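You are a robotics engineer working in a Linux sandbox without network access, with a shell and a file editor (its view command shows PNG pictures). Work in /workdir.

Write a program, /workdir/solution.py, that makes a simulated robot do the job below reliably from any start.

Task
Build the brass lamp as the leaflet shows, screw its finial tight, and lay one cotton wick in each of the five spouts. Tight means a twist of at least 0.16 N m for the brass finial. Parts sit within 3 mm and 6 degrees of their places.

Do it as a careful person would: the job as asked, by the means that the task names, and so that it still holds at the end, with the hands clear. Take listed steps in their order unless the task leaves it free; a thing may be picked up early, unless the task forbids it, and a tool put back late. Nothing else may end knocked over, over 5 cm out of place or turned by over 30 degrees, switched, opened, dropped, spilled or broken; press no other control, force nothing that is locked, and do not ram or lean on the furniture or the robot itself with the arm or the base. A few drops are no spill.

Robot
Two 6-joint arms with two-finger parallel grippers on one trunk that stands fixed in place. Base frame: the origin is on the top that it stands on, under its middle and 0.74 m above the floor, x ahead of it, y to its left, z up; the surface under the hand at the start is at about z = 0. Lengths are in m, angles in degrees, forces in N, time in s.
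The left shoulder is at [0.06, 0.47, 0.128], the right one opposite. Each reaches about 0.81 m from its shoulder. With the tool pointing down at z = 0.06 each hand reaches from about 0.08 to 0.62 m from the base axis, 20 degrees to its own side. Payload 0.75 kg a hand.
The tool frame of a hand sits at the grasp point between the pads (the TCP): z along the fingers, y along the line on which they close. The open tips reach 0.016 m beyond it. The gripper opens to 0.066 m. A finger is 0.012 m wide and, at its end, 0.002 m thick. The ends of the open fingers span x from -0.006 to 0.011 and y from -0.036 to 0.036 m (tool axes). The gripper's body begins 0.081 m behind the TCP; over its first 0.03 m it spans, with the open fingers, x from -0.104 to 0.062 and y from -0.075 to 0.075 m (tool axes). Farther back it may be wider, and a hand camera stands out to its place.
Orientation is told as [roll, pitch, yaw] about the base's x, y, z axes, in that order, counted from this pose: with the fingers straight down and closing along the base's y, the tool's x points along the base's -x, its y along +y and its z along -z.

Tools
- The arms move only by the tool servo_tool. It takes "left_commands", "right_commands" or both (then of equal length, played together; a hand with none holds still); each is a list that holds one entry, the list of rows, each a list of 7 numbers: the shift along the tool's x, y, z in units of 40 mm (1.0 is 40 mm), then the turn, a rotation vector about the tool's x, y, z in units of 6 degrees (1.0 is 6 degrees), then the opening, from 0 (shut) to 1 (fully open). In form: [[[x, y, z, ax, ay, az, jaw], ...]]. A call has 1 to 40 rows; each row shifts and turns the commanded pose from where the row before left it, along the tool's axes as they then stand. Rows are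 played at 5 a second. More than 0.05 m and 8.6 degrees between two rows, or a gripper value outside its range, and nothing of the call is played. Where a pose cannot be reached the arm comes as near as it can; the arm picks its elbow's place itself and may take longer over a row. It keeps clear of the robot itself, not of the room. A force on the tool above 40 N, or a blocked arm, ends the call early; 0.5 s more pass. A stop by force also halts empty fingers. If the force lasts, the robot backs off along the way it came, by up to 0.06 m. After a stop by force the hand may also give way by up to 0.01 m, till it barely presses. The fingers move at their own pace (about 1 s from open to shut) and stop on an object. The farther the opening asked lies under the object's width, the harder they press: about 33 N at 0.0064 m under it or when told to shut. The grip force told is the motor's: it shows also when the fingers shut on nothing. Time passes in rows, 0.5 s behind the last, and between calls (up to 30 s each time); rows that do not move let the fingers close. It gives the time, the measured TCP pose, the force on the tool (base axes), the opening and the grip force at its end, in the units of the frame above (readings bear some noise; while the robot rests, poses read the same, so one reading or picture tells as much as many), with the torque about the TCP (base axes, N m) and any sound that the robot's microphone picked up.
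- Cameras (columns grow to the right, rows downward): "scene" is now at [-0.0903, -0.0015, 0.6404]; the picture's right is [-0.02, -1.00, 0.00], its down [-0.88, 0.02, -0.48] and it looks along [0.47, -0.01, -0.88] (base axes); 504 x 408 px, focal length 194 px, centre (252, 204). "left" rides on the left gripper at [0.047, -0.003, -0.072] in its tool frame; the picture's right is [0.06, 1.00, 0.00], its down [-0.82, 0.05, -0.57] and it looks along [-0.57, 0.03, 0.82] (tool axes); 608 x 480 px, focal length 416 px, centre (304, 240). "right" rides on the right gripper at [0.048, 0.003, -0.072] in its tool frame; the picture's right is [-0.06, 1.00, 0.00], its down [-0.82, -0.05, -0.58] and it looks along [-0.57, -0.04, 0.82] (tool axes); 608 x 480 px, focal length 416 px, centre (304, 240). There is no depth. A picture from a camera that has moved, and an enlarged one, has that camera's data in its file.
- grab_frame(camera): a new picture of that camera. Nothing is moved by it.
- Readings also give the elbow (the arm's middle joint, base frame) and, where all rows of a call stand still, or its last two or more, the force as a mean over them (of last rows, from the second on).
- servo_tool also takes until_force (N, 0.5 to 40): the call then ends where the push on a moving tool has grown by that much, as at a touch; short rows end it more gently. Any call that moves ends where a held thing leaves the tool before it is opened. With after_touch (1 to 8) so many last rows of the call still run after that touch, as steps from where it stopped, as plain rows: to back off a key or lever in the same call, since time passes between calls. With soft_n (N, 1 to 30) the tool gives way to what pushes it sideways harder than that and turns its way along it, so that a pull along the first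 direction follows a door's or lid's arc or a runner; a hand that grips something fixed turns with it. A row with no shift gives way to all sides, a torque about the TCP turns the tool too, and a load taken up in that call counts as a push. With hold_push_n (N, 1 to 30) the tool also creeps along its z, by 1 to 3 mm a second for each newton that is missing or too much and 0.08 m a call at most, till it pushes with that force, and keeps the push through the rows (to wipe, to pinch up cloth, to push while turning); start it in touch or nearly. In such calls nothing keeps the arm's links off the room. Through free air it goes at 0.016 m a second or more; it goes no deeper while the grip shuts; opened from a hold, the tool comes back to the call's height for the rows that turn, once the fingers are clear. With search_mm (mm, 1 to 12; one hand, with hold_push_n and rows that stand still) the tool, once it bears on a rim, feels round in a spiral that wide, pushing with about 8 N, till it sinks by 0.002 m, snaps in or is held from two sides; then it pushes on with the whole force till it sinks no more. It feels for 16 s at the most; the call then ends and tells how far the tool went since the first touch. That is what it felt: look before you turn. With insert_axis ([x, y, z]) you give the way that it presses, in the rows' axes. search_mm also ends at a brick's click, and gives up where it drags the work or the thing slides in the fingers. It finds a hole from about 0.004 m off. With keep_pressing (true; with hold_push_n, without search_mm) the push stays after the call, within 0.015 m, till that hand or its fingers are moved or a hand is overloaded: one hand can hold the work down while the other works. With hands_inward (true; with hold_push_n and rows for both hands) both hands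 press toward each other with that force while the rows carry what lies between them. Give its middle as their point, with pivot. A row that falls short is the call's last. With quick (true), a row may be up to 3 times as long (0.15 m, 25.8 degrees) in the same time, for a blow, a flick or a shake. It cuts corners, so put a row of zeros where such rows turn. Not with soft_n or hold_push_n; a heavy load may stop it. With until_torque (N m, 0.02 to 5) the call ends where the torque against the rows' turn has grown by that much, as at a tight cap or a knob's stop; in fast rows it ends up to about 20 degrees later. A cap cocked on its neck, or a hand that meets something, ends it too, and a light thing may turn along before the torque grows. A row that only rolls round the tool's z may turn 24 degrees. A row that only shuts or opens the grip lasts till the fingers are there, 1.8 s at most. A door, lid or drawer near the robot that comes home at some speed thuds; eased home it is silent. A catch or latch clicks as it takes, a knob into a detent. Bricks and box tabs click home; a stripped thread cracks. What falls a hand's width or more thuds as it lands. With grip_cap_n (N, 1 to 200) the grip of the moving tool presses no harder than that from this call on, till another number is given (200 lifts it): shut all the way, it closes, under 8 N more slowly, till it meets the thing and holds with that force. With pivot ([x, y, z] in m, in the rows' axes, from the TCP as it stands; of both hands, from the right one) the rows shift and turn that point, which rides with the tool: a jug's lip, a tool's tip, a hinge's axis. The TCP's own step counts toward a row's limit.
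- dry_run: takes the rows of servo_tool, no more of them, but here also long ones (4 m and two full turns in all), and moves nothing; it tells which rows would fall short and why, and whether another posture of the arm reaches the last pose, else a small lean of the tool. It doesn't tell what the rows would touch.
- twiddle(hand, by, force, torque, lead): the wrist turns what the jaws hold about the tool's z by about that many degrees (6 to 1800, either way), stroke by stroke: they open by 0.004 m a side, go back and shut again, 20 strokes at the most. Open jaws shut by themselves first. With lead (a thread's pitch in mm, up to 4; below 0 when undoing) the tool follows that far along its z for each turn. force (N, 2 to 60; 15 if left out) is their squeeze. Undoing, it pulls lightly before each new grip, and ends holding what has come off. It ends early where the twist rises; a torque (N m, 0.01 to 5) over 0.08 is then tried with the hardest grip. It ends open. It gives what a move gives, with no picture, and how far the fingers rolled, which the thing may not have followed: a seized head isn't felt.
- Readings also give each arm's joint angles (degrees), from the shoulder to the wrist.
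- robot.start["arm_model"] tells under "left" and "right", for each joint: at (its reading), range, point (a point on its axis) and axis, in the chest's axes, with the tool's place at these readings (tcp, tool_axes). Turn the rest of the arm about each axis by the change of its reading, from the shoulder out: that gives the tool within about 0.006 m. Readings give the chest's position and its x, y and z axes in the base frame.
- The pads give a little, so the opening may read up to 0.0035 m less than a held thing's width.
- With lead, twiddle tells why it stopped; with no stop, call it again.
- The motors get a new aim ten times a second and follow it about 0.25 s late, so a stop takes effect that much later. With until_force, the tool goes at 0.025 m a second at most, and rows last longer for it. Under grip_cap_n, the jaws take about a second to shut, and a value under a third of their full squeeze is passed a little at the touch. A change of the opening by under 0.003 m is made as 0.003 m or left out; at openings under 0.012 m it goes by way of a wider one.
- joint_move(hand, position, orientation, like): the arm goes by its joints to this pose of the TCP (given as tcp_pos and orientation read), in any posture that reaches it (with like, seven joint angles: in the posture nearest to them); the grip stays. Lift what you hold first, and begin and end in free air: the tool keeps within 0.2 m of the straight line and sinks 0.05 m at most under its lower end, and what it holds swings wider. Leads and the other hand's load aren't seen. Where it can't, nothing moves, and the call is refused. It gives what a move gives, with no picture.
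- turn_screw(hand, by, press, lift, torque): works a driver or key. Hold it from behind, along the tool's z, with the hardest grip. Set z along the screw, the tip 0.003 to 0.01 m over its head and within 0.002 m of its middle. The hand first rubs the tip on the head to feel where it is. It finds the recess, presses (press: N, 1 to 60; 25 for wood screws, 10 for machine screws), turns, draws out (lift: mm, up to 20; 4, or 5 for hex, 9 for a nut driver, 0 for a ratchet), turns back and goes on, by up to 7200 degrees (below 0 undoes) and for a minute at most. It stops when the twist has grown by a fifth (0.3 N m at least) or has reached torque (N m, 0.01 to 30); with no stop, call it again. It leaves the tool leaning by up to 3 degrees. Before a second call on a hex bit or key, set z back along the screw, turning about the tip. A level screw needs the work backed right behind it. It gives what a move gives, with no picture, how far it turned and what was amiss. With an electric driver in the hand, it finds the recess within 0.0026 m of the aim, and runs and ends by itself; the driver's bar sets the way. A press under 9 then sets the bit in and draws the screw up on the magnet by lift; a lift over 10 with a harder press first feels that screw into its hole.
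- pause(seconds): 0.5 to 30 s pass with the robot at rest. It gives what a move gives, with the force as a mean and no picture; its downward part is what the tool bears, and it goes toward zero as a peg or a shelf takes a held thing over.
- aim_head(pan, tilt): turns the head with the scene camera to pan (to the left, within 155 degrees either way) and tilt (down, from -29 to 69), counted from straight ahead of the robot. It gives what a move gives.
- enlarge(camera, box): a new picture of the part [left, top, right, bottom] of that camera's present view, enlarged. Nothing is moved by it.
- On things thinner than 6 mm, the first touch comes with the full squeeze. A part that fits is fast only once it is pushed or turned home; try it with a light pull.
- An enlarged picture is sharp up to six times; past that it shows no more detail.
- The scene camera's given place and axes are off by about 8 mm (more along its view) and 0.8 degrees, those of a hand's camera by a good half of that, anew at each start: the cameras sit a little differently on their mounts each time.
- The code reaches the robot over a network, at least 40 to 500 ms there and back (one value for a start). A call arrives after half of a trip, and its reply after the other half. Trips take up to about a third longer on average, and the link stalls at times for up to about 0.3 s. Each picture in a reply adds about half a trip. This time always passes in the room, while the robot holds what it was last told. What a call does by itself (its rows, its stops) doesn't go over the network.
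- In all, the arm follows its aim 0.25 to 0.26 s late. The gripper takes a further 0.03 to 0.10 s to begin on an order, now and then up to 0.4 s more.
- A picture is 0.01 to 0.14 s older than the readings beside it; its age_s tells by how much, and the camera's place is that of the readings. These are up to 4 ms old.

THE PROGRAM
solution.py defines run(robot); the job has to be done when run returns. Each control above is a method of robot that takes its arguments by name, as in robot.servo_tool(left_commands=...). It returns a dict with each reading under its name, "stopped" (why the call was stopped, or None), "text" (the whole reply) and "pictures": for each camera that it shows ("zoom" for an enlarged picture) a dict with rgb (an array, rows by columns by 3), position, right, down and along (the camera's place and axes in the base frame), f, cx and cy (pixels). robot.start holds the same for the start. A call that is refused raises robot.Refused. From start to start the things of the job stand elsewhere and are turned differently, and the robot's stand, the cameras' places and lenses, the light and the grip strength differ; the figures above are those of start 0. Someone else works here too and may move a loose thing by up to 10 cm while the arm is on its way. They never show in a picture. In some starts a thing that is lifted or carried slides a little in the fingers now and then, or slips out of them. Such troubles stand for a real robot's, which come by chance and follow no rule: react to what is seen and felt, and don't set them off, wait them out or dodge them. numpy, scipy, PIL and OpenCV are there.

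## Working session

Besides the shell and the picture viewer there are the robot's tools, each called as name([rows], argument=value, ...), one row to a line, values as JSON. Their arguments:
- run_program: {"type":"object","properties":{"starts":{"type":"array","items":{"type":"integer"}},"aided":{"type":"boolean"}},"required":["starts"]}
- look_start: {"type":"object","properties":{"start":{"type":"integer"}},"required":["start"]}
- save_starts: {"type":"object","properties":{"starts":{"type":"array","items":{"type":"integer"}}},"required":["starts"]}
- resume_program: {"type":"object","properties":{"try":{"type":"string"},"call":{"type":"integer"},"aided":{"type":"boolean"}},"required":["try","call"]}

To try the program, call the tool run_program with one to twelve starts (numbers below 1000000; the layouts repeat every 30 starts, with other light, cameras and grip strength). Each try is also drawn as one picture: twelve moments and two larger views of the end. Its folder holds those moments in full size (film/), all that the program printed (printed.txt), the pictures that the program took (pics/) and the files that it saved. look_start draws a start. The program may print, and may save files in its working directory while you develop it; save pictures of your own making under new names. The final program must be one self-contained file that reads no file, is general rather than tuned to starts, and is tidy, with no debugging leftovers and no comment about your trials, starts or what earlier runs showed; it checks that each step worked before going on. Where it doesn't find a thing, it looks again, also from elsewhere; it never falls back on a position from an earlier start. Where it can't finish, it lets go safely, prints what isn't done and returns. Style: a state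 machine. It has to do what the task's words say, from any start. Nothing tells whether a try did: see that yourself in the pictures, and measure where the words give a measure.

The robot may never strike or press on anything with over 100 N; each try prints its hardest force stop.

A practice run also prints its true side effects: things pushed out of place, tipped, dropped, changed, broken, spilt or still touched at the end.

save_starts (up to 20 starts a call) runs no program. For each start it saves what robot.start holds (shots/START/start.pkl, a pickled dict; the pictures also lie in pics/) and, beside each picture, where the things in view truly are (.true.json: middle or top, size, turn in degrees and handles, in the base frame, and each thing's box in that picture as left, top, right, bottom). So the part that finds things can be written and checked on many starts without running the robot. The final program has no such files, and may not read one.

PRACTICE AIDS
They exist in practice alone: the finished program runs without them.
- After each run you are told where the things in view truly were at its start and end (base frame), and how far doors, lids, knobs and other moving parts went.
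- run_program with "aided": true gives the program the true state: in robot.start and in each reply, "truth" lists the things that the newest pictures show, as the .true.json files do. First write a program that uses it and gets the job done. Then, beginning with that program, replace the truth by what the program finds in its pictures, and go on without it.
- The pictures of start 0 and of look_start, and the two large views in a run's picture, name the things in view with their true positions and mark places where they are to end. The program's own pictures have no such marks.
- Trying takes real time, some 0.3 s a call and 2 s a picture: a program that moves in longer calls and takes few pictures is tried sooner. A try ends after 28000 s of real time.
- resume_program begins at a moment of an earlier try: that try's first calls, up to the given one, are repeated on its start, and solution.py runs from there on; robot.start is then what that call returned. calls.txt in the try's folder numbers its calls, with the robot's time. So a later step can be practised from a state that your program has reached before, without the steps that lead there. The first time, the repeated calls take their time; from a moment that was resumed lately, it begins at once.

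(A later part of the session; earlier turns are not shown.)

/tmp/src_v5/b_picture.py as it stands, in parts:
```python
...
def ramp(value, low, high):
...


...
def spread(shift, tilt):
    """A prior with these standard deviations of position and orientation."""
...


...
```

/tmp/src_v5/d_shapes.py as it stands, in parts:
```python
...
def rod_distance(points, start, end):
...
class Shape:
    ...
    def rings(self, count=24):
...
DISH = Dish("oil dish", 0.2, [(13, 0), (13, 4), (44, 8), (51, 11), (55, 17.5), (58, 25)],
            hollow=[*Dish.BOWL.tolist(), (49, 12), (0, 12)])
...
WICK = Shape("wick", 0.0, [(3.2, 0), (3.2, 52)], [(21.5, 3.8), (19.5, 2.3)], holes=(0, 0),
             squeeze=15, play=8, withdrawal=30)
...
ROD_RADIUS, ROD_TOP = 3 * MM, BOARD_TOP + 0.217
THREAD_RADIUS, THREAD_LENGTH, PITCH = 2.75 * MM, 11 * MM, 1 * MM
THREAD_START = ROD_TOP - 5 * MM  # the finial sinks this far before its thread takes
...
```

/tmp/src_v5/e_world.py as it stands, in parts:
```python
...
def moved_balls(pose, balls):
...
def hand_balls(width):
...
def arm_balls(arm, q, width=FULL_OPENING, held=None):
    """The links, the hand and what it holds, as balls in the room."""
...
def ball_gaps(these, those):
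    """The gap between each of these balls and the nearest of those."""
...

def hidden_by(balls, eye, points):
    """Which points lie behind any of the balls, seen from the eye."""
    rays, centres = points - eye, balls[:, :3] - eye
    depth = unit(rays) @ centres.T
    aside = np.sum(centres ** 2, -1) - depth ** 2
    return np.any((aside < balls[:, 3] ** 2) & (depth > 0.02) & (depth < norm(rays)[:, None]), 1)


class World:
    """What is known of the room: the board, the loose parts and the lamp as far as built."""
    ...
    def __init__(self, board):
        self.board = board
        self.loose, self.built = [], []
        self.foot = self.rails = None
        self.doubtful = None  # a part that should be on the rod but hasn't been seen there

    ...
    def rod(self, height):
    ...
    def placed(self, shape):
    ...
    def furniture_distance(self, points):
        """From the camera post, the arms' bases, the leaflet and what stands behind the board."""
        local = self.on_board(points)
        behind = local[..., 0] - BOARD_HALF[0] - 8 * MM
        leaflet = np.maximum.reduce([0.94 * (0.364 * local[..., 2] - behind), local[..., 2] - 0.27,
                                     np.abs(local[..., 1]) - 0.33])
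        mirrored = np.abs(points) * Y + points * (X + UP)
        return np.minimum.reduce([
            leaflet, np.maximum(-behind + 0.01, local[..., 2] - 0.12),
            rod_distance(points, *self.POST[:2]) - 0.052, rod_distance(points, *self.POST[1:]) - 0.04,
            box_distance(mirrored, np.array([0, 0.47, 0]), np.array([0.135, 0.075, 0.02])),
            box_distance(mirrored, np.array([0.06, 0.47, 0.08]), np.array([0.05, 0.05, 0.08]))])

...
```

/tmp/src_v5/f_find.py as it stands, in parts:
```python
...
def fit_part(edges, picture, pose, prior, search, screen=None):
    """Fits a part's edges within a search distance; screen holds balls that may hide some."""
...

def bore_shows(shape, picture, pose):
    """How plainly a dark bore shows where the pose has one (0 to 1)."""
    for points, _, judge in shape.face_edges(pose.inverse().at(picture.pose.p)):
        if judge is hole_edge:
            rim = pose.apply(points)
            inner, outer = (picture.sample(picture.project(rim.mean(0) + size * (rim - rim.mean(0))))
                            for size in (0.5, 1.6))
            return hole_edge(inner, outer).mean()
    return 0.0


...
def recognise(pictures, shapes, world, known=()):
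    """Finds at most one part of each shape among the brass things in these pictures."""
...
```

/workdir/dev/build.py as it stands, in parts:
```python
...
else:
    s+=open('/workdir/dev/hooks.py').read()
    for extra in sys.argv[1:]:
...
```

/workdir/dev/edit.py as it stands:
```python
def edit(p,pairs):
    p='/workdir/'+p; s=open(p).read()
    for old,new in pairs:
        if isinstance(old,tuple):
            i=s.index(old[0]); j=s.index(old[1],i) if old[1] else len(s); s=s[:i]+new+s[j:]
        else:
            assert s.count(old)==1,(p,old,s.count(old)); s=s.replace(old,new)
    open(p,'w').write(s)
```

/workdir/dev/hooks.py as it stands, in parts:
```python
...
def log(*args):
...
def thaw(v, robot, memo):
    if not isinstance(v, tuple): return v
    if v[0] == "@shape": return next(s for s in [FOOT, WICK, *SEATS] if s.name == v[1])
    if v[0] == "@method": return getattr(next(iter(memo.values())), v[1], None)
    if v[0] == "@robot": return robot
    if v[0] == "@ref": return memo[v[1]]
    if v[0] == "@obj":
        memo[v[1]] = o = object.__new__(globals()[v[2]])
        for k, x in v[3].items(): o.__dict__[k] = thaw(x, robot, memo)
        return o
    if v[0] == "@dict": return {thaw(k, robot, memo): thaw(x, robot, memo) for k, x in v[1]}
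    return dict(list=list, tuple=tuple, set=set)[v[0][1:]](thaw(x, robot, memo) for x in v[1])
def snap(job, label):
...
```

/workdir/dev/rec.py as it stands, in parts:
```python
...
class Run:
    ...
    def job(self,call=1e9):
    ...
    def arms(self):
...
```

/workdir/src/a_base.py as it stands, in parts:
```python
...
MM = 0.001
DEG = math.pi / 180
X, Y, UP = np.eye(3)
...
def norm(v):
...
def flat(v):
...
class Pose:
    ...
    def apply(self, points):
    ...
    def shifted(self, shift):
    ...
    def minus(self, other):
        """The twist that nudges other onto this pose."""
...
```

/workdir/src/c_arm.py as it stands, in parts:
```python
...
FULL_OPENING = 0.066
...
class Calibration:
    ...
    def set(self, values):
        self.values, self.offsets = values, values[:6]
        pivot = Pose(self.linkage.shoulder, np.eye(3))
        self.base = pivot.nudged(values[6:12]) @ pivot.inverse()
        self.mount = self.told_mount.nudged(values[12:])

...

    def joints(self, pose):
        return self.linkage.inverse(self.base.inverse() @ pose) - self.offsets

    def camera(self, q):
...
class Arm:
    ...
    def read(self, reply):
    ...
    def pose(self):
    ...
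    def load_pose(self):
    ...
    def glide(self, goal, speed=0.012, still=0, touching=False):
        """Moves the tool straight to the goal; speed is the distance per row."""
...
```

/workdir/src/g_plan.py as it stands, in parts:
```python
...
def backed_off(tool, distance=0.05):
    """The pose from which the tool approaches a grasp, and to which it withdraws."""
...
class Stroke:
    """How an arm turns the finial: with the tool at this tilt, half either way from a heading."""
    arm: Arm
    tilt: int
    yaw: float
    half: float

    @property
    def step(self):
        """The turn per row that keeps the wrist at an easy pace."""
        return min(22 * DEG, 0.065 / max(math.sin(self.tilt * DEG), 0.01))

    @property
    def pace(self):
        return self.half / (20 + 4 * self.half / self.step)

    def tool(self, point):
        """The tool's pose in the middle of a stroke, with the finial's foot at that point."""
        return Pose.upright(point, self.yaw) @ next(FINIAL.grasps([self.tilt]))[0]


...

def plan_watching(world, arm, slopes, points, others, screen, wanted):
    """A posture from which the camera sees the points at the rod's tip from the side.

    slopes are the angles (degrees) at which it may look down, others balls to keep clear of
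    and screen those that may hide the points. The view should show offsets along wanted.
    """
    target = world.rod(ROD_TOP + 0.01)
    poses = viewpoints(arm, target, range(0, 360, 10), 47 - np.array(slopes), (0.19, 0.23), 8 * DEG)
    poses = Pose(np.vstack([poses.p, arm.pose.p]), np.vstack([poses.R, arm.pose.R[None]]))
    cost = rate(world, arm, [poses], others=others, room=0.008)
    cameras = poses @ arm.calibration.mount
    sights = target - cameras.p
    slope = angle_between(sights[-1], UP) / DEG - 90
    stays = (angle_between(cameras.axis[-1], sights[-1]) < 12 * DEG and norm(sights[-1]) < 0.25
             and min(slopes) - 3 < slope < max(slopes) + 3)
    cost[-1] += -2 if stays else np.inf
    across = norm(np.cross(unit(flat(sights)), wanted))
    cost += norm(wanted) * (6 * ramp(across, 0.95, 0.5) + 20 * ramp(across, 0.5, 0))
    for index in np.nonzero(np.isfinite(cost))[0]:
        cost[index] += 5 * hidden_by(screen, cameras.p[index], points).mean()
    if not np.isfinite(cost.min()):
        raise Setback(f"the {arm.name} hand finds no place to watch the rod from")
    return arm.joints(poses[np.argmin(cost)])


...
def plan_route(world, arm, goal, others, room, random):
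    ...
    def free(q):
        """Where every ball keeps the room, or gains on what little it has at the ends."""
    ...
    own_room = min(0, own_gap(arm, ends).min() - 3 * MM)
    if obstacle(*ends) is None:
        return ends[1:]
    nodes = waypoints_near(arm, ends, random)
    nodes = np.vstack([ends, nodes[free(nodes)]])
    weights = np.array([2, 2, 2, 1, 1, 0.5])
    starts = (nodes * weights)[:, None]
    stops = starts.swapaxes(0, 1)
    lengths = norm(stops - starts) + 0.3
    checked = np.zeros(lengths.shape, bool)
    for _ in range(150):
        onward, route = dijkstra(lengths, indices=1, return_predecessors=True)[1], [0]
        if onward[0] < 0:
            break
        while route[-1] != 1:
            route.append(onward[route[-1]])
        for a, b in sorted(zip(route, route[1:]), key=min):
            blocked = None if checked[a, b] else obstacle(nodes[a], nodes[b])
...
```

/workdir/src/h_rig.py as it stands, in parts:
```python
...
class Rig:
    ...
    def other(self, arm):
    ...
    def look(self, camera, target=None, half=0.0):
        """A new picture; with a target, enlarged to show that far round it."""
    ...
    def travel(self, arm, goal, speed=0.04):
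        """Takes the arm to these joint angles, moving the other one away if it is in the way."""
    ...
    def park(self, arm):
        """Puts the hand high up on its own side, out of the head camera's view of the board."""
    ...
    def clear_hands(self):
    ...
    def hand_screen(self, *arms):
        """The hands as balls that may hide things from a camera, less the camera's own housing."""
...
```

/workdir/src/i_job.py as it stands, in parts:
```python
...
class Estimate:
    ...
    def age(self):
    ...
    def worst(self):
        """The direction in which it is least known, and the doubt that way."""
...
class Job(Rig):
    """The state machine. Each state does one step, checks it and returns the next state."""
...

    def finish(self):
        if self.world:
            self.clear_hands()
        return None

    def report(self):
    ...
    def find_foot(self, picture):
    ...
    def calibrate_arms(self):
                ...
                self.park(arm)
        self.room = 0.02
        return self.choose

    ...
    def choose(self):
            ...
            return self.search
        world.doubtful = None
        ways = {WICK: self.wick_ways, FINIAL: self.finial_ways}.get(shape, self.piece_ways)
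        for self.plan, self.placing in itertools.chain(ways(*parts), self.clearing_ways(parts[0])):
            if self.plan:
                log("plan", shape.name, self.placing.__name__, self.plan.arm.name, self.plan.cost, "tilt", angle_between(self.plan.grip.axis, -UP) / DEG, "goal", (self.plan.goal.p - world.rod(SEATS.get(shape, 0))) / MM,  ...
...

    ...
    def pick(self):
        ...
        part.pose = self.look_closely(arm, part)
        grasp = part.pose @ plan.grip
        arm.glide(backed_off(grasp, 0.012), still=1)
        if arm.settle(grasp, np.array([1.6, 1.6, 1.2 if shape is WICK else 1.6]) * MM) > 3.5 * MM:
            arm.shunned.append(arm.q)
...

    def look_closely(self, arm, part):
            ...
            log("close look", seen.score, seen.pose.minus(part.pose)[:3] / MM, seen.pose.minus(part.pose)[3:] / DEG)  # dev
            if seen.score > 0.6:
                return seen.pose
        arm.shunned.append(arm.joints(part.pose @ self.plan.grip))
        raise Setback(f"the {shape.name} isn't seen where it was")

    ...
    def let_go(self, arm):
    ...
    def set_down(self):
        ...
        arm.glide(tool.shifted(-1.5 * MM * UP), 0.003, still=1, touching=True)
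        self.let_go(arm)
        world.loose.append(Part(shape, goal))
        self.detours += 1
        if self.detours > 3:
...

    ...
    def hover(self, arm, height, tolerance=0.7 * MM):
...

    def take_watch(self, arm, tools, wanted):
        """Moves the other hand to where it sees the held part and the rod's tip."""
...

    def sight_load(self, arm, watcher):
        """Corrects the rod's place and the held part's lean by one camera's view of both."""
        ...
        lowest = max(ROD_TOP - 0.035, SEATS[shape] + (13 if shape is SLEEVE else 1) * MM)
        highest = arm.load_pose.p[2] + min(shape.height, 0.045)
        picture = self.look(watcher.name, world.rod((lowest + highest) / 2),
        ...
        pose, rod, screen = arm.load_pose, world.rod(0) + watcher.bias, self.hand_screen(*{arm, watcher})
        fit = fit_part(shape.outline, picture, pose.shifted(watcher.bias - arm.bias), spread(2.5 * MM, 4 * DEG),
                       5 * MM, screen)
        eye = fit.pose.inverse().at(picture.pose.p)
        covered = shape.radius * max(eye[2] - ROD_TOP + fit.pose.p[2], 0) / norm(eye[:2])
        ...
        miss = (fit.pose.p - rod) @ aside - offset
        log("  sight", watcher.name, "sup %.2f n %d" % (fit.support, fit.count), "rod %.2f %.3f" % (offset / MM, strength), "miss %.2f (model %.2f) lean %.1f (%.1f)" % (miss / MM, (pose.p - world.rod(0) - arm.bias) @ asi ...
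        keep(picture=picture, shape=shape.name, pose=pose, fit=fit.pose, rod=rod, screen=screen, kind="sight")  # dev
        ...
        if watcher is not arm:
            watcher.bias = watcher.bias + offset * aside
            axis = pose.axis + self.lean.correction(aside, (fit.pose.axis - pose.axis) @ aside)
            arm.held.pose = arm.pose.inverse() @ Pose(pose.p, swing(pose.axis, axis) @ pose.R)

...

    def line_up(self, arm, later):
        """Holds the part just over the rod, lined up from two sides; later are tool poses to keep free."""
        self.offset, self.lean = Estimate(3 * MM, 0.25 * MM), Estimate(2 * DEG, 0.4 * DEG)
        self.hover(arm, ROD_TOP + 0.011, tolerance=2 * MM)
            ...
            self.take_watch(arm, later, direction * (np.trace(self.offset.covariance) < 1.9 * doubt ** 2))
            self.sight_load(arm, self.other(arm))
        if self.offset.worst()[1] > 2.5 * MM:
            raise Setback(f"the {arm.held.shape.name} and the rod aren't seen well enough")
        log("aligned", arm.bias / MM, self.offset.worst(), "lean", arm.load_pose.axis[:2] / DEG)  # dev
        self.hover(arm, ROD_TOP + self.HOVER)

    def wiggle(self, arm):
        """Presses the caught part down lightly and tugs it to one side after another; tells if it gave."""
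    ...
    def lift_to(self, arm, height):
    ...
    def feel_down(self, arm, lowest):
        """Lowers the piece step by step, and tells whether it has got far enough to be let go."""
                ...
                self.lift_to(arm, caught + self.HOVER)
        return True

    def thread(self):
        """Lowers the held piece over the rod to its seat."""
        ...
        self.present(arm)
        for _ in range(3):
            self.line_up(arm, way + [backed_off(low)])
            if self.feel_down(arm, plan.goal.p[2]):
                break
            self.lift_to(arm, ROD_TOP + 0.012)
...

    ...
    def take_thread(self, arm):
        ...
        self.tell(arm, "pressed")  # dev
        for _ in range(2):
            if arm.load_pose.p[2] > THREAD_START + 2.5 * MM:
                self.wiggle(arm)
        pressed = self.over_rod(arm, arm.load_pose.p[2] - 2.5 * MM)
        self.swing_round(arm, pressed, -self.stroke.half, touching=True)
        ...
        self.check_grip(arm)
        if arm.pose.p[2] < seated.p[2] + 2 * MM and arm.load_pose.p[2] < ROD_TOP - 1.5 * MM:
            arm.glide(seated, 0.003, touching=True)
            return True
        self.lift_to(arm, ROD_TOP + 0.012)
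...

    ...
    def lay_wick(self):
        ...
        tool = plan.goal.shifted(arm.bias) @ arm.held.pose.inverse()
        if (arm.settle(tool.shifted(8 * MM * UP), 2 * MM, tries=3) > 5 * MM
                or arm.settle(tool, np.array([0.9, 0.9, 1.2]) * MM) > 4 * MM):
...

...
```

View /workdir/pics/a.png

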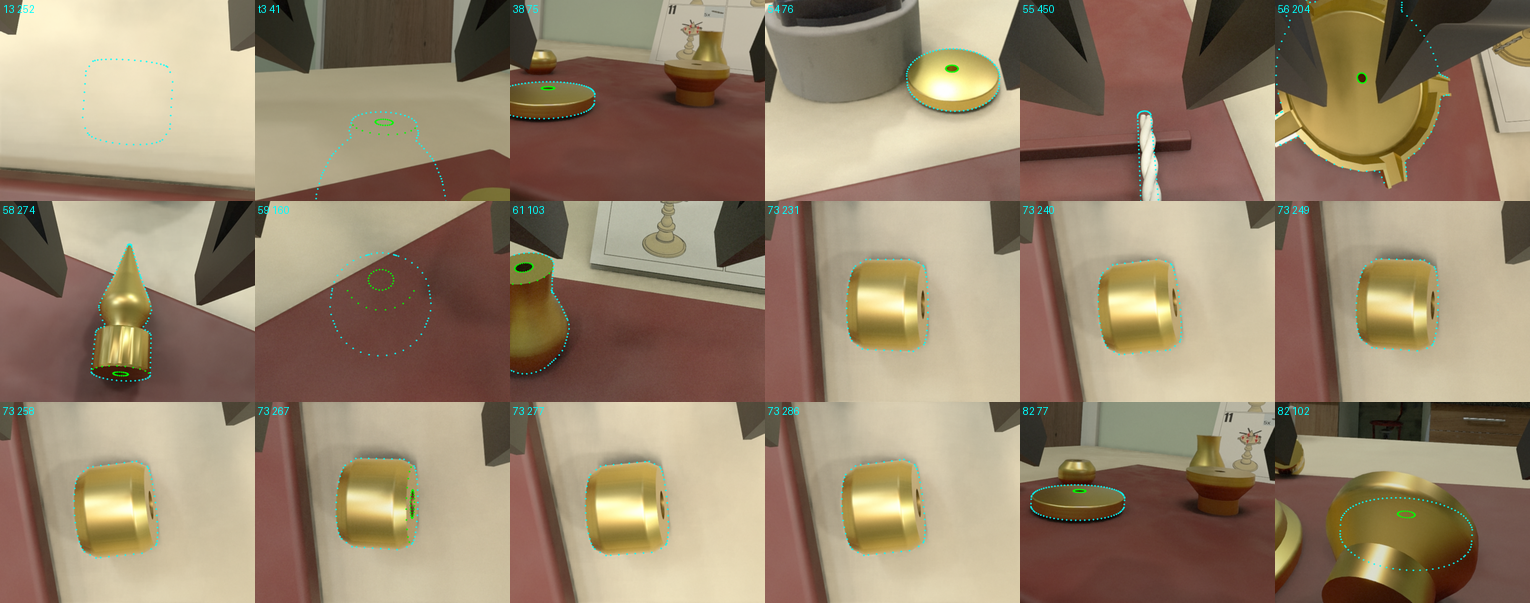

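```bash
cd /workdir; cp -r src src_018; python - <<'E'
exec(open('/workdir/dev/edit.py').read())
edit('src/c_arm.py',[
('''    def joints(self, pose):
        return self.calibration.joints(pose)
''','''    @property
    def load_height(self):
        """The height of the held part's foot, as it stands to the rod."""
        return self.load_pose.p[2] - self.bias[2]

    def joints(self, pose):
        return self.calibration.joints(pose)
''')])
edit('src/e_world.py',[
("rod_distance(points, *self.POST[:2]) - 0.052, rod_distance(points, *self.POST[1:]) - 0.04,",
 "rod_distance(points, *self.POST[:2]) - 0.06, rod_distance(points, *self.POST[1:]) - 0.048,"),
('''def hidden_by(''','''def in_the_way(arm, q, balls):
    return ball_gaps(arm_balls(arm, q), balls).min() < 0.02


def hidden_by(''')])
edit('src/f_find.py',[
('''def bore_shows(''','''def fit_carried(shape, picture, pose, rises, screen):
    """Fits a held part, starting from each of these heights above the pose till it fits well."""
    best = None
    for rise in rises:
        fit = fit_part(shape.outline, picture, pose.shifted(rise * UP), spread(2.5 * MM, 4 * DEG), 5 * MM, screen)
        if best is None or fit.support > best.support + 0.1:
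            best = fit
        if best.support > 0.7:
            break
    return best


def bore_shows(''')])
edit('src/g_plan.py',[
('def plan_watching(world, arm, slopes, points, others, screen, wanted):','def plan_watching(world, arm, slopes, points, others, later, screen, wanted):'),
('''    slopes are the angles (degrees) at which it may look down, others balls to keep clear of
    and screen those that may hide the points. The view should show offsets along wanted.
''','''    slopes are the angles (degrees) at which it may look down, and the view should show offsets
    along wanted. others are balls to keep clear of, later those it had better keep clear of,
    and screen those that may hide the points.
'''),
('''    for index in np.nonzero(np.isfinite(cost))[0]:
        cost[index] += 5 * hidden_by(screen, cameras.p[index], points).mean()
''','''    q = arm.joints(poses)
    for index in np.nonzero(np.isfinite(cost))[0]:
        cost[index] += 5 * hidden_by(screen, cameras.p[index], points).mean() + 5 * in_the_way(arm, q[index], later)
'''),
('''to watch the rod from")
    return arm.joints(poses[np.argmin(cost)])''','''to watch the rod from")
    return q[np.argmin(cost)]'''),
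('''    lengths = norm(stops - starts) + 0.3
''','''    straight = ramp(nodes[:, 2], 50 * DEG, 25 * DEG)  # a straight arm feels forces that aren't there
    lengths = norm(stops - starts) + 0.3 + straight + straight[:, None]
''')])
edit('src/i_job.py',[
('''        world.doubtful = None
        ways =''','''        world.doubtful = None
        if shape is not WICK:
            self.forget_heights()
        ways ='''),
('''    def finish(self):''','''    def forget_heights(self):
        """What an arm has learnt about the rod's height holds only for the posture it had."""
        for arm in self.arms.values():
            arm.bias = flat(arm.bias)

    def finish(self):'''),
('''        grasp = part.pose @ plan.grip
        arm.glide(backed_off(grasp, 0.012), still=1)
''','''        grasp, change = part.pose @ plan.grip, part.pose.minus(plan.start)
        if not part.in_dish and (norm(change[:3]) > 12 * MM or norm(change[3:]) > 10 * DEG):
            print(f"The {shape.name} lies otherwise than planned for.")
            self.setbacks += 1
            return self.choose
        arm.glide(backed_off(grasp, 0.012), still=1)
'''),
('''            if seen.score > 0.6:
                return seen.pose
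''','''            if seen.score > 0.5:
                return seen.pose
            others = [other for other in self.world.parts if other is not part]
            for seen in recognise([picture], [shape], self.world, others):
                if norm(seen.middle - part.middle) < 0.015:
                    return seen.pose
'''),
(('    def take_watch(self','    def sight_load('),'''    def take_watch(self, arm, later, wanted):
        """Moves the other hand to where it sees the held part and the rod's tip."""
        watcher, held = self.other(arm), arm.held
        slopes = (8, 16) if self.world.placed(DISH) else (-7, 0) if held.shape is DISH else (-7, 0, 8)
        goal = plan_watching(self.world, watcher, slopes, arm.load_pose.apply(held.shape.rings(12).reshape(-1, 3)),
                             arm_balls(arm, arm.q, arm.width, held), later, self.hand_screen(arm), wanted)
        watcher.jaw = FULL_OPENING
        self.travel(watcher, goal)

'''),
('''        highest = arm.load_pose.p[2] + min(shape.height, 0.045)''','''        highest = arm.load_height + min(shape.height, 0.045)'''),
('''        fit = fit_part(shape.outline, picture, pose.shifted(watcher.bias - arm.bias), spread(2.5 * MM, 4 * DEG),
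                       5 * MM, screen)
''','''        rises = np.array([0] if watcher is arm else [0, 6, -6, 11, -11]) * MM
        fit = fit_carried(shape, picture, pose.shifted(watcher.bias - arm.bias), rises, screen)
'''),
('''"dz %.1f" % ((fit.pose.p - pose.p)[2] / MM), aside[:2])''','''"dz %.1f" % ((fit.pose.p[2] - arm.load_height) / MM), aside[:2])'''),
('''            watcher.bias = watcher.bias + offset * aside
''','''            watcher.bias = watcher.bias + offset * aside
            arm.bias = arm.bias - 0.7 * ramp(fit.support, 0.35, 0.55) * (fit.pose.p[2] - arm.load_height) * UP
'''),
(('    def line_up(self','        self.offset, self.lean ='),'''    def line_up(self, arm, tools):
        """Holds the part just over the rod, lined up from two sides, with the way to these tool poses free."""
        watcher, opening = self.other(arm), min(arm.width + arm.held.shape.play, FULL_OPENING)
        later = np.vstack([arm_balls(arm, arm.joints(tool), opening, arm.held) for tool in tools])
'''),
('''            self.sight_load(arm, self.other(arm))
        if self.offset.worst()''','''            self.sight_load(arm, watcher)
        if self.offset.worst()'''),
('''        self.hover(arm, ROD_TOP + self.HOVER)
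''','''        if in_the_way(watcher, watcher.q, later):
            self.park(watcher)
        self.hover(arm, ROD_TOP + self.HOVER)
'''),
('''            if self.feel_down(arm, plan.goal.p[2]):''','''            if self.feel_down(arm, plan.goal.p[2] - min(arm.bias[2], 0)):'''),
('''        self.let_go(arm)
        return self.choose if self.confirm_seated''','''        self.let_go(arm)
        self.forget_heights()
        return self.choose if self.confirm_seated'''),
('''        for _ in range(2):
            if arm.load_pose.p[2] > THREAD_START + 2.5 * MM:
                self.wiggle(arm)
''','''        for _ in range(3):
            if not self.wiggle(arm):
                break
'''),
('''        if arm.pose.p[2] < seated.p[2] + 2 * MM and arm.load_pose.p[2] < ROD_TOP - 1.5 * MM:
            arm.glide(seated, 0.003, touching=True)
''','''        if arm.pose.p[2] < seated.p[2] + 2 * MM:
            arm.bias = arm.bias + (arm.load_height - THREAD_START + PITCH / 2) * UP
            arm.glide(seated, 0.003, touching=True)
'''),
('''        self.clear_hands()
        self.find_foot(self.look("scene", world.foot.middle, 0.12))''','''        self.clear_hands()
        self.forget_heights()
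        self.find_foot(self.look("scene", world.foot.middle, 0.12))'''),
("2 * MM, tries=3) > 5 * MM","2 * MM, tries=5) > 5 * MM"),
])
s=open('src/i_job.py').read()
print(s.count('arm.load_pose.p[2]'))
s=s.replace('arm.load_pose.p[2]','arm.load_height'); open('src/i_job.py','w').write(s)
E
grep -n "load_height" src/i_job.py | cut -c1-170
```

```text
10
375:        highest = arm.load_height + min(shape.height, 0.045)
386:        log("  sight", watcher.name, "sup %.2f n %d" % (fit.support, fit.count), "rod %.2f %.3f" % (offset / MM, strength), "miss %.2f (model %.2f) lean %.1f (%.1f)" 
395:            arm.bias = arm.bias - 0.7 * ramp(fit.support, 0.35, 0.55) * (fit.pose.p[2] - arm.load_height) * UP
426:        caught = arm.load_height
433:        return arm.load_height < caught - 2 * MM
436:        arm.glide(arm.pose.shifted(max(height - arm.load_height, MM) * UP), 0.005, touching=True)
444:        while arm.load_height > lowest + 4 * MM:
445:            depth = self.DEPTHS[self.DEPTHS > ROD_TOP - arm.load_height + 3 * MM][0]
450:            if arm.load_height < max(height + 3 * MM, lowest + 4 * MM) or self.wiggle(arm):
452:            caught, catches = arm.load_height, catches + 1
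541:        pressed = self.over_rod(arm, arm.load_height - 2.5 * MM)
549:            arm.bias = arm.bias + (arm.load_height - THREAD_START + PITCH / 2) * UP
781:        if self.on_rod_line(arm) and arm.load_height < ROD_TOP + 0.015:
782:            arm.glide(arm.pose.shifted((ROD_TOP + 0.02 - arm.load_height) * UP), 0.006, touching=True)
```

```bash
cd /workdir; python - <<'E'
exec(open('/workdir/dev/edit.py').read())
edit('src/i_job.py',[
(('''            caught, catches = arm.load_height, catches + 1''','''        return True

    def thread'''),'''            catches, at_tip = catches + 1, arm.load_height > ROD_TOP - 4 * MM
            if catches == 3:
                return arm.load_height < ROD_TOP - THREAD_LENGTH - 4 * MM
            if at_tip:
                self.offset.age()
                self.sight_load(arm, self.other(arm))
            height = arm.load_height + self.HOVER
            self.lift_to(arm, height)
            if at_tip:
                self.hover(arm, height)
''')])
E
cat > dev/t70.py <<'E'
exec(open('/workdir/dev/rec.py').read().split("if __name__")[0])
out=[]
for d in sorted(glob.glob('/workdir/runs/01[678]*')):
    tag=os.path.basename(d); r=Run(tag)
    try: job=r.job()
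    except Exception: continue
    for c,(name,args,rep) in enumerate(r.record,1):
        if name!='servo_tool' or isinstance(rep,str): continue
        a=job.arms['left' if 'left_commands' in args else 'right']; a.read(rep)
        hb=hand_balls(a.width); balls=moved_balls(a.told,hb); balls2=moved_balls(a.pose,hb)
        res=[]
        for B in (balls,balls2):
            g=np.array([rod_distance(B[:,:3],*World.POST[:2])-0.052-B[:,3],rod_distance(B[:,:3],*World.POST[1:])-0.04-B[:,3]])
            i,j=np.unravel_index(g.argmin(),g.shape); res.append((g.min()/MM,i,hb[j,:3]/MM,B[j,:3]/MM))
        if res[1][0]<22 or 'out of reach' in rep['text']: out.append((res[0][0],tag,c,'STOP' if 'out of reach' in rep['text'] else '',round(res[1][0],1),*res[0][1:]))
for o in sorted(out,key=lambda o:o[0])[:30]: print('%.1f'%o[0],*o[1:])
E
python dev/t70.py
```

```text
-49.9 018_start58 298  -41.2 1 [   0.    0. -197.] [  0.19  -0.71 261.49]
-44.9 018_start58 286  -37.4 1 [   0.    0. -197.] [  3.96   6.64 265.85]
-34.7 018_start58 295 STOP -26.9 1 [   0.    0. -197.] [ 20.81   4.28 219.82]
-29.7 018_start58 283 STOP -22.5 1 [   0.    0. -197.] [ 24.35  10.21 224.77]
-9.2 018_start58 293  1.6 1 [ 52.   9. -92.] [ 27.45  14.55 164.87]
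-5.2 018_start58 281  6.1 1 [ 52.   9. -92.] [ 32.34  10.47 167.76]
-4.9 018_start72 275  16.0 1 [   0.    0. -197.] [ 54.78  25.23 157.88]
-3.9 018_start82 303 STOP 4.1 0 [ -96.    14.  -115.5] [ 4.14 61.14 60.08]
-3.0 017_start46 283  8.9 1 [   0.    0. -197.] [ 49.53  -9.63 241.55]
-2.9 018_start82 301  5.2 0 [ -96.   14. -103.] [ 6.22 62.21 58.57]
0.2 016_start22 264  6.5 0 [ -96.   14. -103.] [ 1.99 65.38 60.44]
0.5 018_start61 283  14.2 1 [   0.    0. -197.] [ 25.2    0.85 454.92]
1.0 016_start22 266  7.3 0 [ -96.   14. -128.] [16.73 64.89 45.07]
1.6 016_start0 141  20.9 1 [   0.    0. -197.] [ 10.93 -48.56 445.63]
2.2 016_start0 268  5.2 0 [ -6.5  29.5 -24. ] [56.6  28.92 54.68]
2.7 018_start73 289  12.3 1 [ 10. -65. -92.] [ 37.83  -5.83 177.64]
2.7 018_start73 243  12.5 1 [ 10. -65. -92.] [ 37.57  -6.97 178.87]
3.3 018_start82 306  11.3 0 [ -96.   14. -103.] [-16.08  58.39  83.67]
3.5 018_start73 261  13.1 1 [ 10. -65. -92.] [ 38.45  -6.51 178.86]
4.1 017_start46 285  12.6 1 [   0.    0. -197.] [ 61.3    9.43 207.4 ]
4.4 018_start73 269  13.4 1 [ 10. -65. -82.] [ 42.97 -10.64 146.53]
4.4 016_start22 267  10.6 0 [ -96.   14. -128.] [23.76 66.3  36.06]
4.6 018_start58 343  21.7 1 [   0.    0. -197.] [ 27.89 -11.44 459.62]
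5.2 016_start22 268  11.4 0 [ -96.   14. -128.] [24.19 66.95 34.8 ]
5.3 018_start73 239  14.9 1 [-22. -65. -82.] [ 47.56 -13.05 115.15]
5.4 018_start73 285  15.2 1 [-22. -65. -82.] [ 48.1  -12.01 114.36]
5.7 018_start73 266  15.0 1 [ 10. -65. -92.] [ 47.11  -2.67 132.94]
6.0 018_start73 257  15.7 1 [-22. -65. -82.] [ 48.5  -13.02 114.2 ]
6.2 018_start73 230  16.2 1 [-22. -65. -92.] [ 47.4   -8.36 130.63]
6.2 018_start73 248  15.6 1 [ 10. -65. -92.] [ 47.63  -2.55 133.07]
```

```bash
cd /workdir; python - <<'E'
exec(open('/workdir/dev/edit.py').read())
edit('src/e_world.py',[
('''        mirrored = np.abs(points) * Y + points * (X + UP)
''','''        points = points - self.stand
        mirrored = np.abs(points) * Y + points * (X + UP)
'''),
("rod_distance(points, *self.POST[:2]) - 0.06, rod_distance(points, *self.POST[1:]) - 0.048,",
 "rod_distance(points, *self.POST[:2]) - 0.054, rod_distance(points, *self.POST[1:]) - 0.04,"),
('''        self.board = board
        self.loose''','''        self.board, self.stand = board, np.zeros(3)  # stand: where the robot's base frame truly lies
        self.loose''')])
edit('src/i_job.py',[
('''        self.room = 0.02
''','''        self.world.stand = np.mean([arm.calibration.shift for arm in self.arms.values()], 0)
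        self.room = 0.02
''')])
edit('src/c_arm.py',[
("        self.values, self.offsets = values, values[:6]\n","        self.values, self.offsets, self.shift = values, values[:6], values[6:9]\n")])
edit('dev/hooks.py',[
('''        for k, x in v[3].items(): o.__dict__[k] = thaw(x, robot, memo)
''','''        for k, x in v[3].items(): o.__dict__[k] = thaw(x, robot, memo)
        if v[2] == "World": o.__dict__.setdefault("stand", np.zeros(3))
        if v[2] == "Calibration": o.set(o.values)
''')])
E
grep -h calibrated runs/018_start82/printed.txt | cut -c1-200
(OMP_NUM_THREADS=1 python dev/mock.py 1 22 > /tmp/m1.txt 2>&1 &) ; OMP_NUM_THREADS=1 python dev/mock.py drop3 13 24 > /tmp/m2.txt 2>&1; sleep 20; grep -hE "RESULT|Setback|Traceback|Error|otherwise|mock" /tmp/m1.txt /tmp/m2.txt | grep -v "wick miss" | cut -c1-200
```

```text
[ 23    45] calibrated left [3.48 2.   0.83 0.58 2.13 0.58 0.26] [-0.28 -0.2   0.18  0.94  1.54  0.64] [-2.77  3.94  0.74] [ 0.21  0.25 -0.28] [0.94 5.24 5.57]
[ 38    83] calibrated right [1.77 2.24 1.2  1.12 1.27 0.7  0.35] [ 0.31  0.77 -0.22 -2.69  0.48  0.15] [-12.52   7.69   0.69] [-0.13 -0.49  0.31] [ 5.46 -1.43 -4.33]
Setback: the wick isn't in the fingers as it should be
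RESULT 1 built 14 tight True loose [] time 968 cpu 137 calls 573
RESULT 22 built 14 tight True loose [] time 744 cpu 112 calls 439
  (mock drop)
Setback: the left arm was stopped: the held thing left the tool
RESULT 13 built 14 tight True loose [] time 834 cpu 112 calls 515
The large collar lies otherwise than planned for.
  (mock drop)
Setback: the left arm was stopped: the held thing left the tool
RESULT 24 built 14 tight True loose [] time 776 cpu 139 calls 462
```

```bash
cd /workdir; grep -n "STATE\|plan " runs/018_start61/printed.txt | sed -n '/finial/,$p' | head -14 | cut -c1-170; grep -n "STATE\|plan " runs/018_start73/printed.txt | sed -n '/sleeve/,$p' | head -4 | cut -c1-170;  grep -n "STATE\|plan " runs/018_start82/printed.txt | sed -n '/start_finial/,$p' | head -4 | cut -c1-170
```

```text
278:[296   588] plan finial set_down left 2.29 tilt 45.00 goal [ -93.97  121.2  -206.  ] [-32.  21. 113. -36.  80. 146.] [-83.  25. 107.  21.  86.  25.]
279:[296   588] STATE pick
285:[304   604] STATE set_down
287:[310   618] STATE choose
288:[310   618] plan finial start_finial left 0.55 tilt 0.00 goal [ 0.  0. 11.] [-66.   1. 128.  -3.  49.  52.] [-60.  18.  60.  -3. 100.  -0.]
289:[310   618] STATE pick
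294:[318   636] STATE start_finial
303:[330   657] STATE recover
304:[331   658] STATE put_back
305:[336   672] STATE recover
306:[338   674] STATE survey
315:[343   684] STATE calibrate_arms
316:[343   684] STATE choose
317:[343   684] plan finial start_finial left 4.47 tilt 0.00 goal [ 0.  0. 11.] [-66.   1. 129.  -3.  49.  62.] [-60.  19.  59.  -3. 100.  -0.]
220:[229   494] plan top sleeve thread left 2.16 tilt 60.00 goal [0. 0. 1.] [-85.  38.  79.  13.  93.   6.] [-78.  33.  62.  57.  97. -99.]
221:[229   494] STATE pick
224:[231   502] STATE recover
225:[233   505] STATE survey
364:[342   648] plan finial start_finial left 0.98 tilt 0.00 goal [ 0.  0. 11.] [-53.   2. 127.  -1.  49.  95.] [-54.  21.  57.  -1. 100.  -0.]
365:[342   648] STATE pick
370:[350   664] STATE start_finial
376:[355   674] STATE recover
```

```bash
cd /workdir; cat > dev/stop_at_dish.py <<'E'
def _stop(self):
    log("STOP before wicks", self.tight)
    return self.finish
Job.find_dish = _stop
E
python dev/build.py dev/stop_at_dish.py 018_start61@310@choose
```

```text
resume /workdir/runs/018_start61 310 choose
2810 lines
```

resume_program(try="018_start61", call=310, aided=false)

```text
start 61: the program ran to its end; ended at 783 s after 88 calls; force stops 0; side effects: none; picture: runs/019_start61/film.png
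truly, at the start (base frame, m): brass lamp foot middle [0.277, 0.078, 0.12], turned 90.0 degrees; brass bell piece middle [0.337, 0.351, 0.028], turned -149.0 degrees; brass large collar middle [0.104, 0.136, 0.014], turned -22.0 degrees; brass vase piece middle [0.315, 0.184, 0.035], turned 23.0 degrees; brass small collar middle [0.132, 0.298, 0.018], turned 164.0 degrees; brass stem bead middle [0.198, 0.318, 0.022], turned 23.0 degrees; brass flared piece middle [0.096, 0.049, 0.013], turned 139.0 degrees; brass top sleeve middle [0.155, 0.046, 0.021], turned 10.0 degrees; brass oil dish middle [0.305, -0.107, 0.025], turned -80.0 degrees; cotton wick middle [0.167, -0.027, 0.023], turned 0.0 degrees; cotton wick middle [0.167, -0.062, 0.023], turned 0.0 degrees; cotton wick middle [0.167, -0.097, 0.023], turned 0.0 degrees; cotton wick middle [0.167, -0.132, 0.023], turned 0.0 degrees; cotton wick middle [0.167, -0.167, 0.023], turned 0.0 degrees; brass finial middle [0.26, 0.229, 0.024], turned 106.0 degrees; red work board middle [0.252, 0.078, 0.01], turned -90.0 degrees
truly, at the end (base frame, m): brass lamp foot middle [0.278, 0.077, 0.12], turned 90.0 degrees; brass bell piece middle [0.278, 0.077, 0.06], turned 163.0 degrees; brass large collar middle [0.278, 0.077, 0.081], turned 29.0 degrees; brass vase piece middle [0.277, 0.077, 0.109], turned -10.0 degrees; brass small collar middle [0.278, 0.077, 0.137], turned 102.0 degrees; brass top sleeve middle [0.277, 0.077, 0.209], turned 33.0 degrees; brass oil dish middle [0.282, 0.076, 0.2], turned -14.0 degrees; cotton wick middle [0.167, -0.027, 0.023], turned 0.0 degrees; cotton wick middle [0.167, -0.062, 0.023], turned 0.0 degrees; cotton wick middle [0.167, -0.097, 0.023], turned 0.0 degrees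; cotton wick middle [0.167, -0.132, 0.023], turned 0.0 degrees; cotton wick middle [0.167, -0.167, 0.023], turned 0.0 degrees; brass finial middle [0.278, 0.077, 0.249], turned 170.0 degrees; orange t-shirt middle [0.53, -0.351, 0.036], its own corners (two of the hem, then the upper outer ends) [[0.609, -0.347, 0.005], [0.537, -0.355, 0.005], [0.481, -0.253, 0.005], [0.585, -0.428, 0.005]], the middle of its top edge [0.446, -0.328, 0.009], 20% lying open; laundry tub middle [0.533, -0.342, 0.035], turned -90.0 degrees; shallow tiffin tin middle [0.282, -0.622, 0.023], turned 90.0 degrees
sed [-1.44  0.49 -2.96] [6.5, -10.0, 3.9] [0.21, 0.25, -0.02] w 23.3 [] []
[359   722]    turned 1647 [-1.66  0.37 -3.44] [4.8, -9.1, 4.3] [0.37, 0.05, 0.04] w 23.1 [] []
[360   723] STATE screw
[361   723]   finial seen 0.80 96 [ 0.07 -0.18 -0.49] z 219.4 [275.15  69.98   0.  ]
[363   728]    closed [-1.23  0.77 -2.48] [3.7, -5.4, 0.5] [0.01, 0.13, -0.03] w 23.5 [] []
[364   732]    turned 1947 [-1.58  0.46 -3.33] [1.2, -6.4, -0.8] [0.12, -0.1, 0.04] w 23.5 [] []
[365   733] STATE screw
[366   733]   finial seen 0.78 96 [-0.34  0.22 -0.53] z 218.6 [275.19  69.87   0.  ]
[368   738]    closed [-3.03  2.04 -3.01] [0.7, -2.9, -2.4] [-0.05, 0.01, -0.02] w 23.5 [] []
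[369   740]    turned 1992 [-1.18  2.77 -3.17] [2.6, -2.2, 1.2] [0.04, 0.17, 0.06] w 23.5 [] []
[370   741] STATE screw
[371   741]   finial seen 0.81 97 [-1.3   1.47 -0.58] z 218.5 [274.98  70.     0.  ]
[373   744]    closed [-1.04  0.07 -4.97] [2.4, -5.9, -0.3] [0.21, -0.02, 0.01] w 23.5 [] []
[374   746]    turned 2036 [-0.28  0.02 -5.09] [5.2, -7.2, 4.6] [0.08, 0.25, 0.04] w 23.5 [] []
[375   747] STATE screw
[376   747]   finial seen 0.82 96 [-0.5   0.69 -0.56] z 218.3 [274.2   70.88   0.  ]
[378   751]    closed [ 0.29 -1.35 -6.7 ] [5.8, -11.8, 4.2] [0.21, 0.12, -0.04] w 22.8 [] []
[379   753]    turned 2081 [-0.15 -1.04 -6.54] [4.3, -6.0, 0.0] [-0.27, -0.18, 0.02] w 22.8 [] []
[380   754] STATE screw
[381   754]   finial seen 0.80 97 [-0.16  0.77 -0.2 ] z 218.2 [273.9  71.3   0. ]
[383   757]    closed [-0.18 -0.96 -6.24] [6.3, -13.0, 4.1] [0.22, 0.1, -0.02] w 23.1 [] []
[384   759]    turned 2126 [-0.2   0.06 -5.98] [4.9, -9.4, 1.0] [-0.05, 0.09, 0.03] w 22.8 [] []
[385   760] STATE screw
[386   760]   finial seen 0.78 97 [-0.13  0.03 -0.47] z 218.1 [273.81  71.76   0.  ]
[388   764]    closed [-0.43 -0.57 -6.47] [3.8, -9.3, -0.7] [0.19, 0.06, -0.02] w 23.3 [] []
[389   765]    turned 2170 [ 0.07  0.64 -6.27] [8.0, -13.4, 3.1] [0.09, 0.0, 0.19] w 22.6 [] []
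[390   767] STATE screw
[391   767]   finial seen 0.82 97 [-0.3   0.06 -0.5 ] z 218.0 [273.73  71.78   0.  ]
[393   770]    closed [-2.45  0.59 -3.74] [5.9, -10.5, 5.2] [0.18, 0.17, -0.09] w 23.1 [] []
[394   772]    turned 2213 [ 0.2   0.96 -3.61] [1.8, -3.2, -0.1] [-0.07, 0.03, 0.34] w 22.6 [] []
[395   774] twists [0.06, 0.04, 0.02, 0.03, 0.19, 0.34] True
[396   776] STATE choose
[396   776] STATE _stop
[396   776] STOP before wicks True
[396   776] STATE finish
Not done: 5 of the spouts have no wick in place.
[398   783] STATE end
```

```bash
cd /workdir; ls; ls src dev; wc -l src/*.py; ls runs | tail -20
```

```text
dev
lay.py
lay.txt
pics
runs
shots
solution.py
src
src_018
start0
dev:
build.py
cal2_0_left.pkl
cal2_0_right.pkl
cal2_11_left.pkl
cal2_11_right.pkl
cal2_13_left.pkl
cal2_13_right.pkl
cal_007_start0_left.pkl
cal_007_start0_right.pkl
cal_007_start11_left.pkl
cal_007_start11_right.pkl
cal_007_start13_left.pkl
cal_007_start13_right.pkl
e1.py
edit.py
ex1.py
ex2.py
ex3.py
ex4.py
ex5.py
ex6.py
ex7.py
ex8.py
ex_base.py
fing.py
fitk.py
fr.py
fr2.py
fr3.py
hooks.py
kin.py
load.py
mock.py
mockall.sh
mont.py
plot.py
pnp.py
pnp_007_start0.pkl
pnp_007_start11.pkl
pnp_007_start13.pkl
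prof.py
rec.py
rect.py
stop_at_dish.py
t1.py
t10.py
t11.py
t12.py
t13.py
t14.py
t15.py
t16.py
t17.py
t18.py
t19.py
t2.py
t20.py
t21.py
t22.py
t23.py
t24.py
t25.py
t26.py
t27.py
t28.py
t29.py
t3.py
t30.py
t31.py
t32.py
t33.py
t34.py
t35.py
t36.py
t37.py
t38.py
t39.py
t4.py
t40.py
t41.py
t42.py
t43.py
t44.py
t45.py
t5.py
t50.py
t51.py
t52.py
t53.py
t54.py
t55.py
t56.py
t57.py
t58.py
t59.py
t6.py
t60.py
t61.py
t62.py
t63.py
t64.py
t65.py
t66.py
t67.py
t68.py
t69.py
t7.py
t70.py
t8.py
t9.py
tr.py
wk.py

src:
a_base.py
b_picture.py
c_arm.py
d_shapes.py
e_world.py
f_find.py
g_plan.py
h_rig.py
i_job.py
   148 src/a_base.py
   247 src/b_picture.py
   321 src/c_arm.py
   256 src/d_shapes.py
   202 src/e_world.py
   257 src/f_find.py
   350 src/g_plan.py
   135 src/h_rig.py
   809 src/i_job.py
  2725 total
017_start42
017_start45
017_start46
017_start47
017_start49
017_start50
017_start51
018_start53
018_start54
018_start55
018_start56
018_start58
018_start59
018_start61
018_start69
018_start72
018_start73
018_start79
018_start82
019_start61
```

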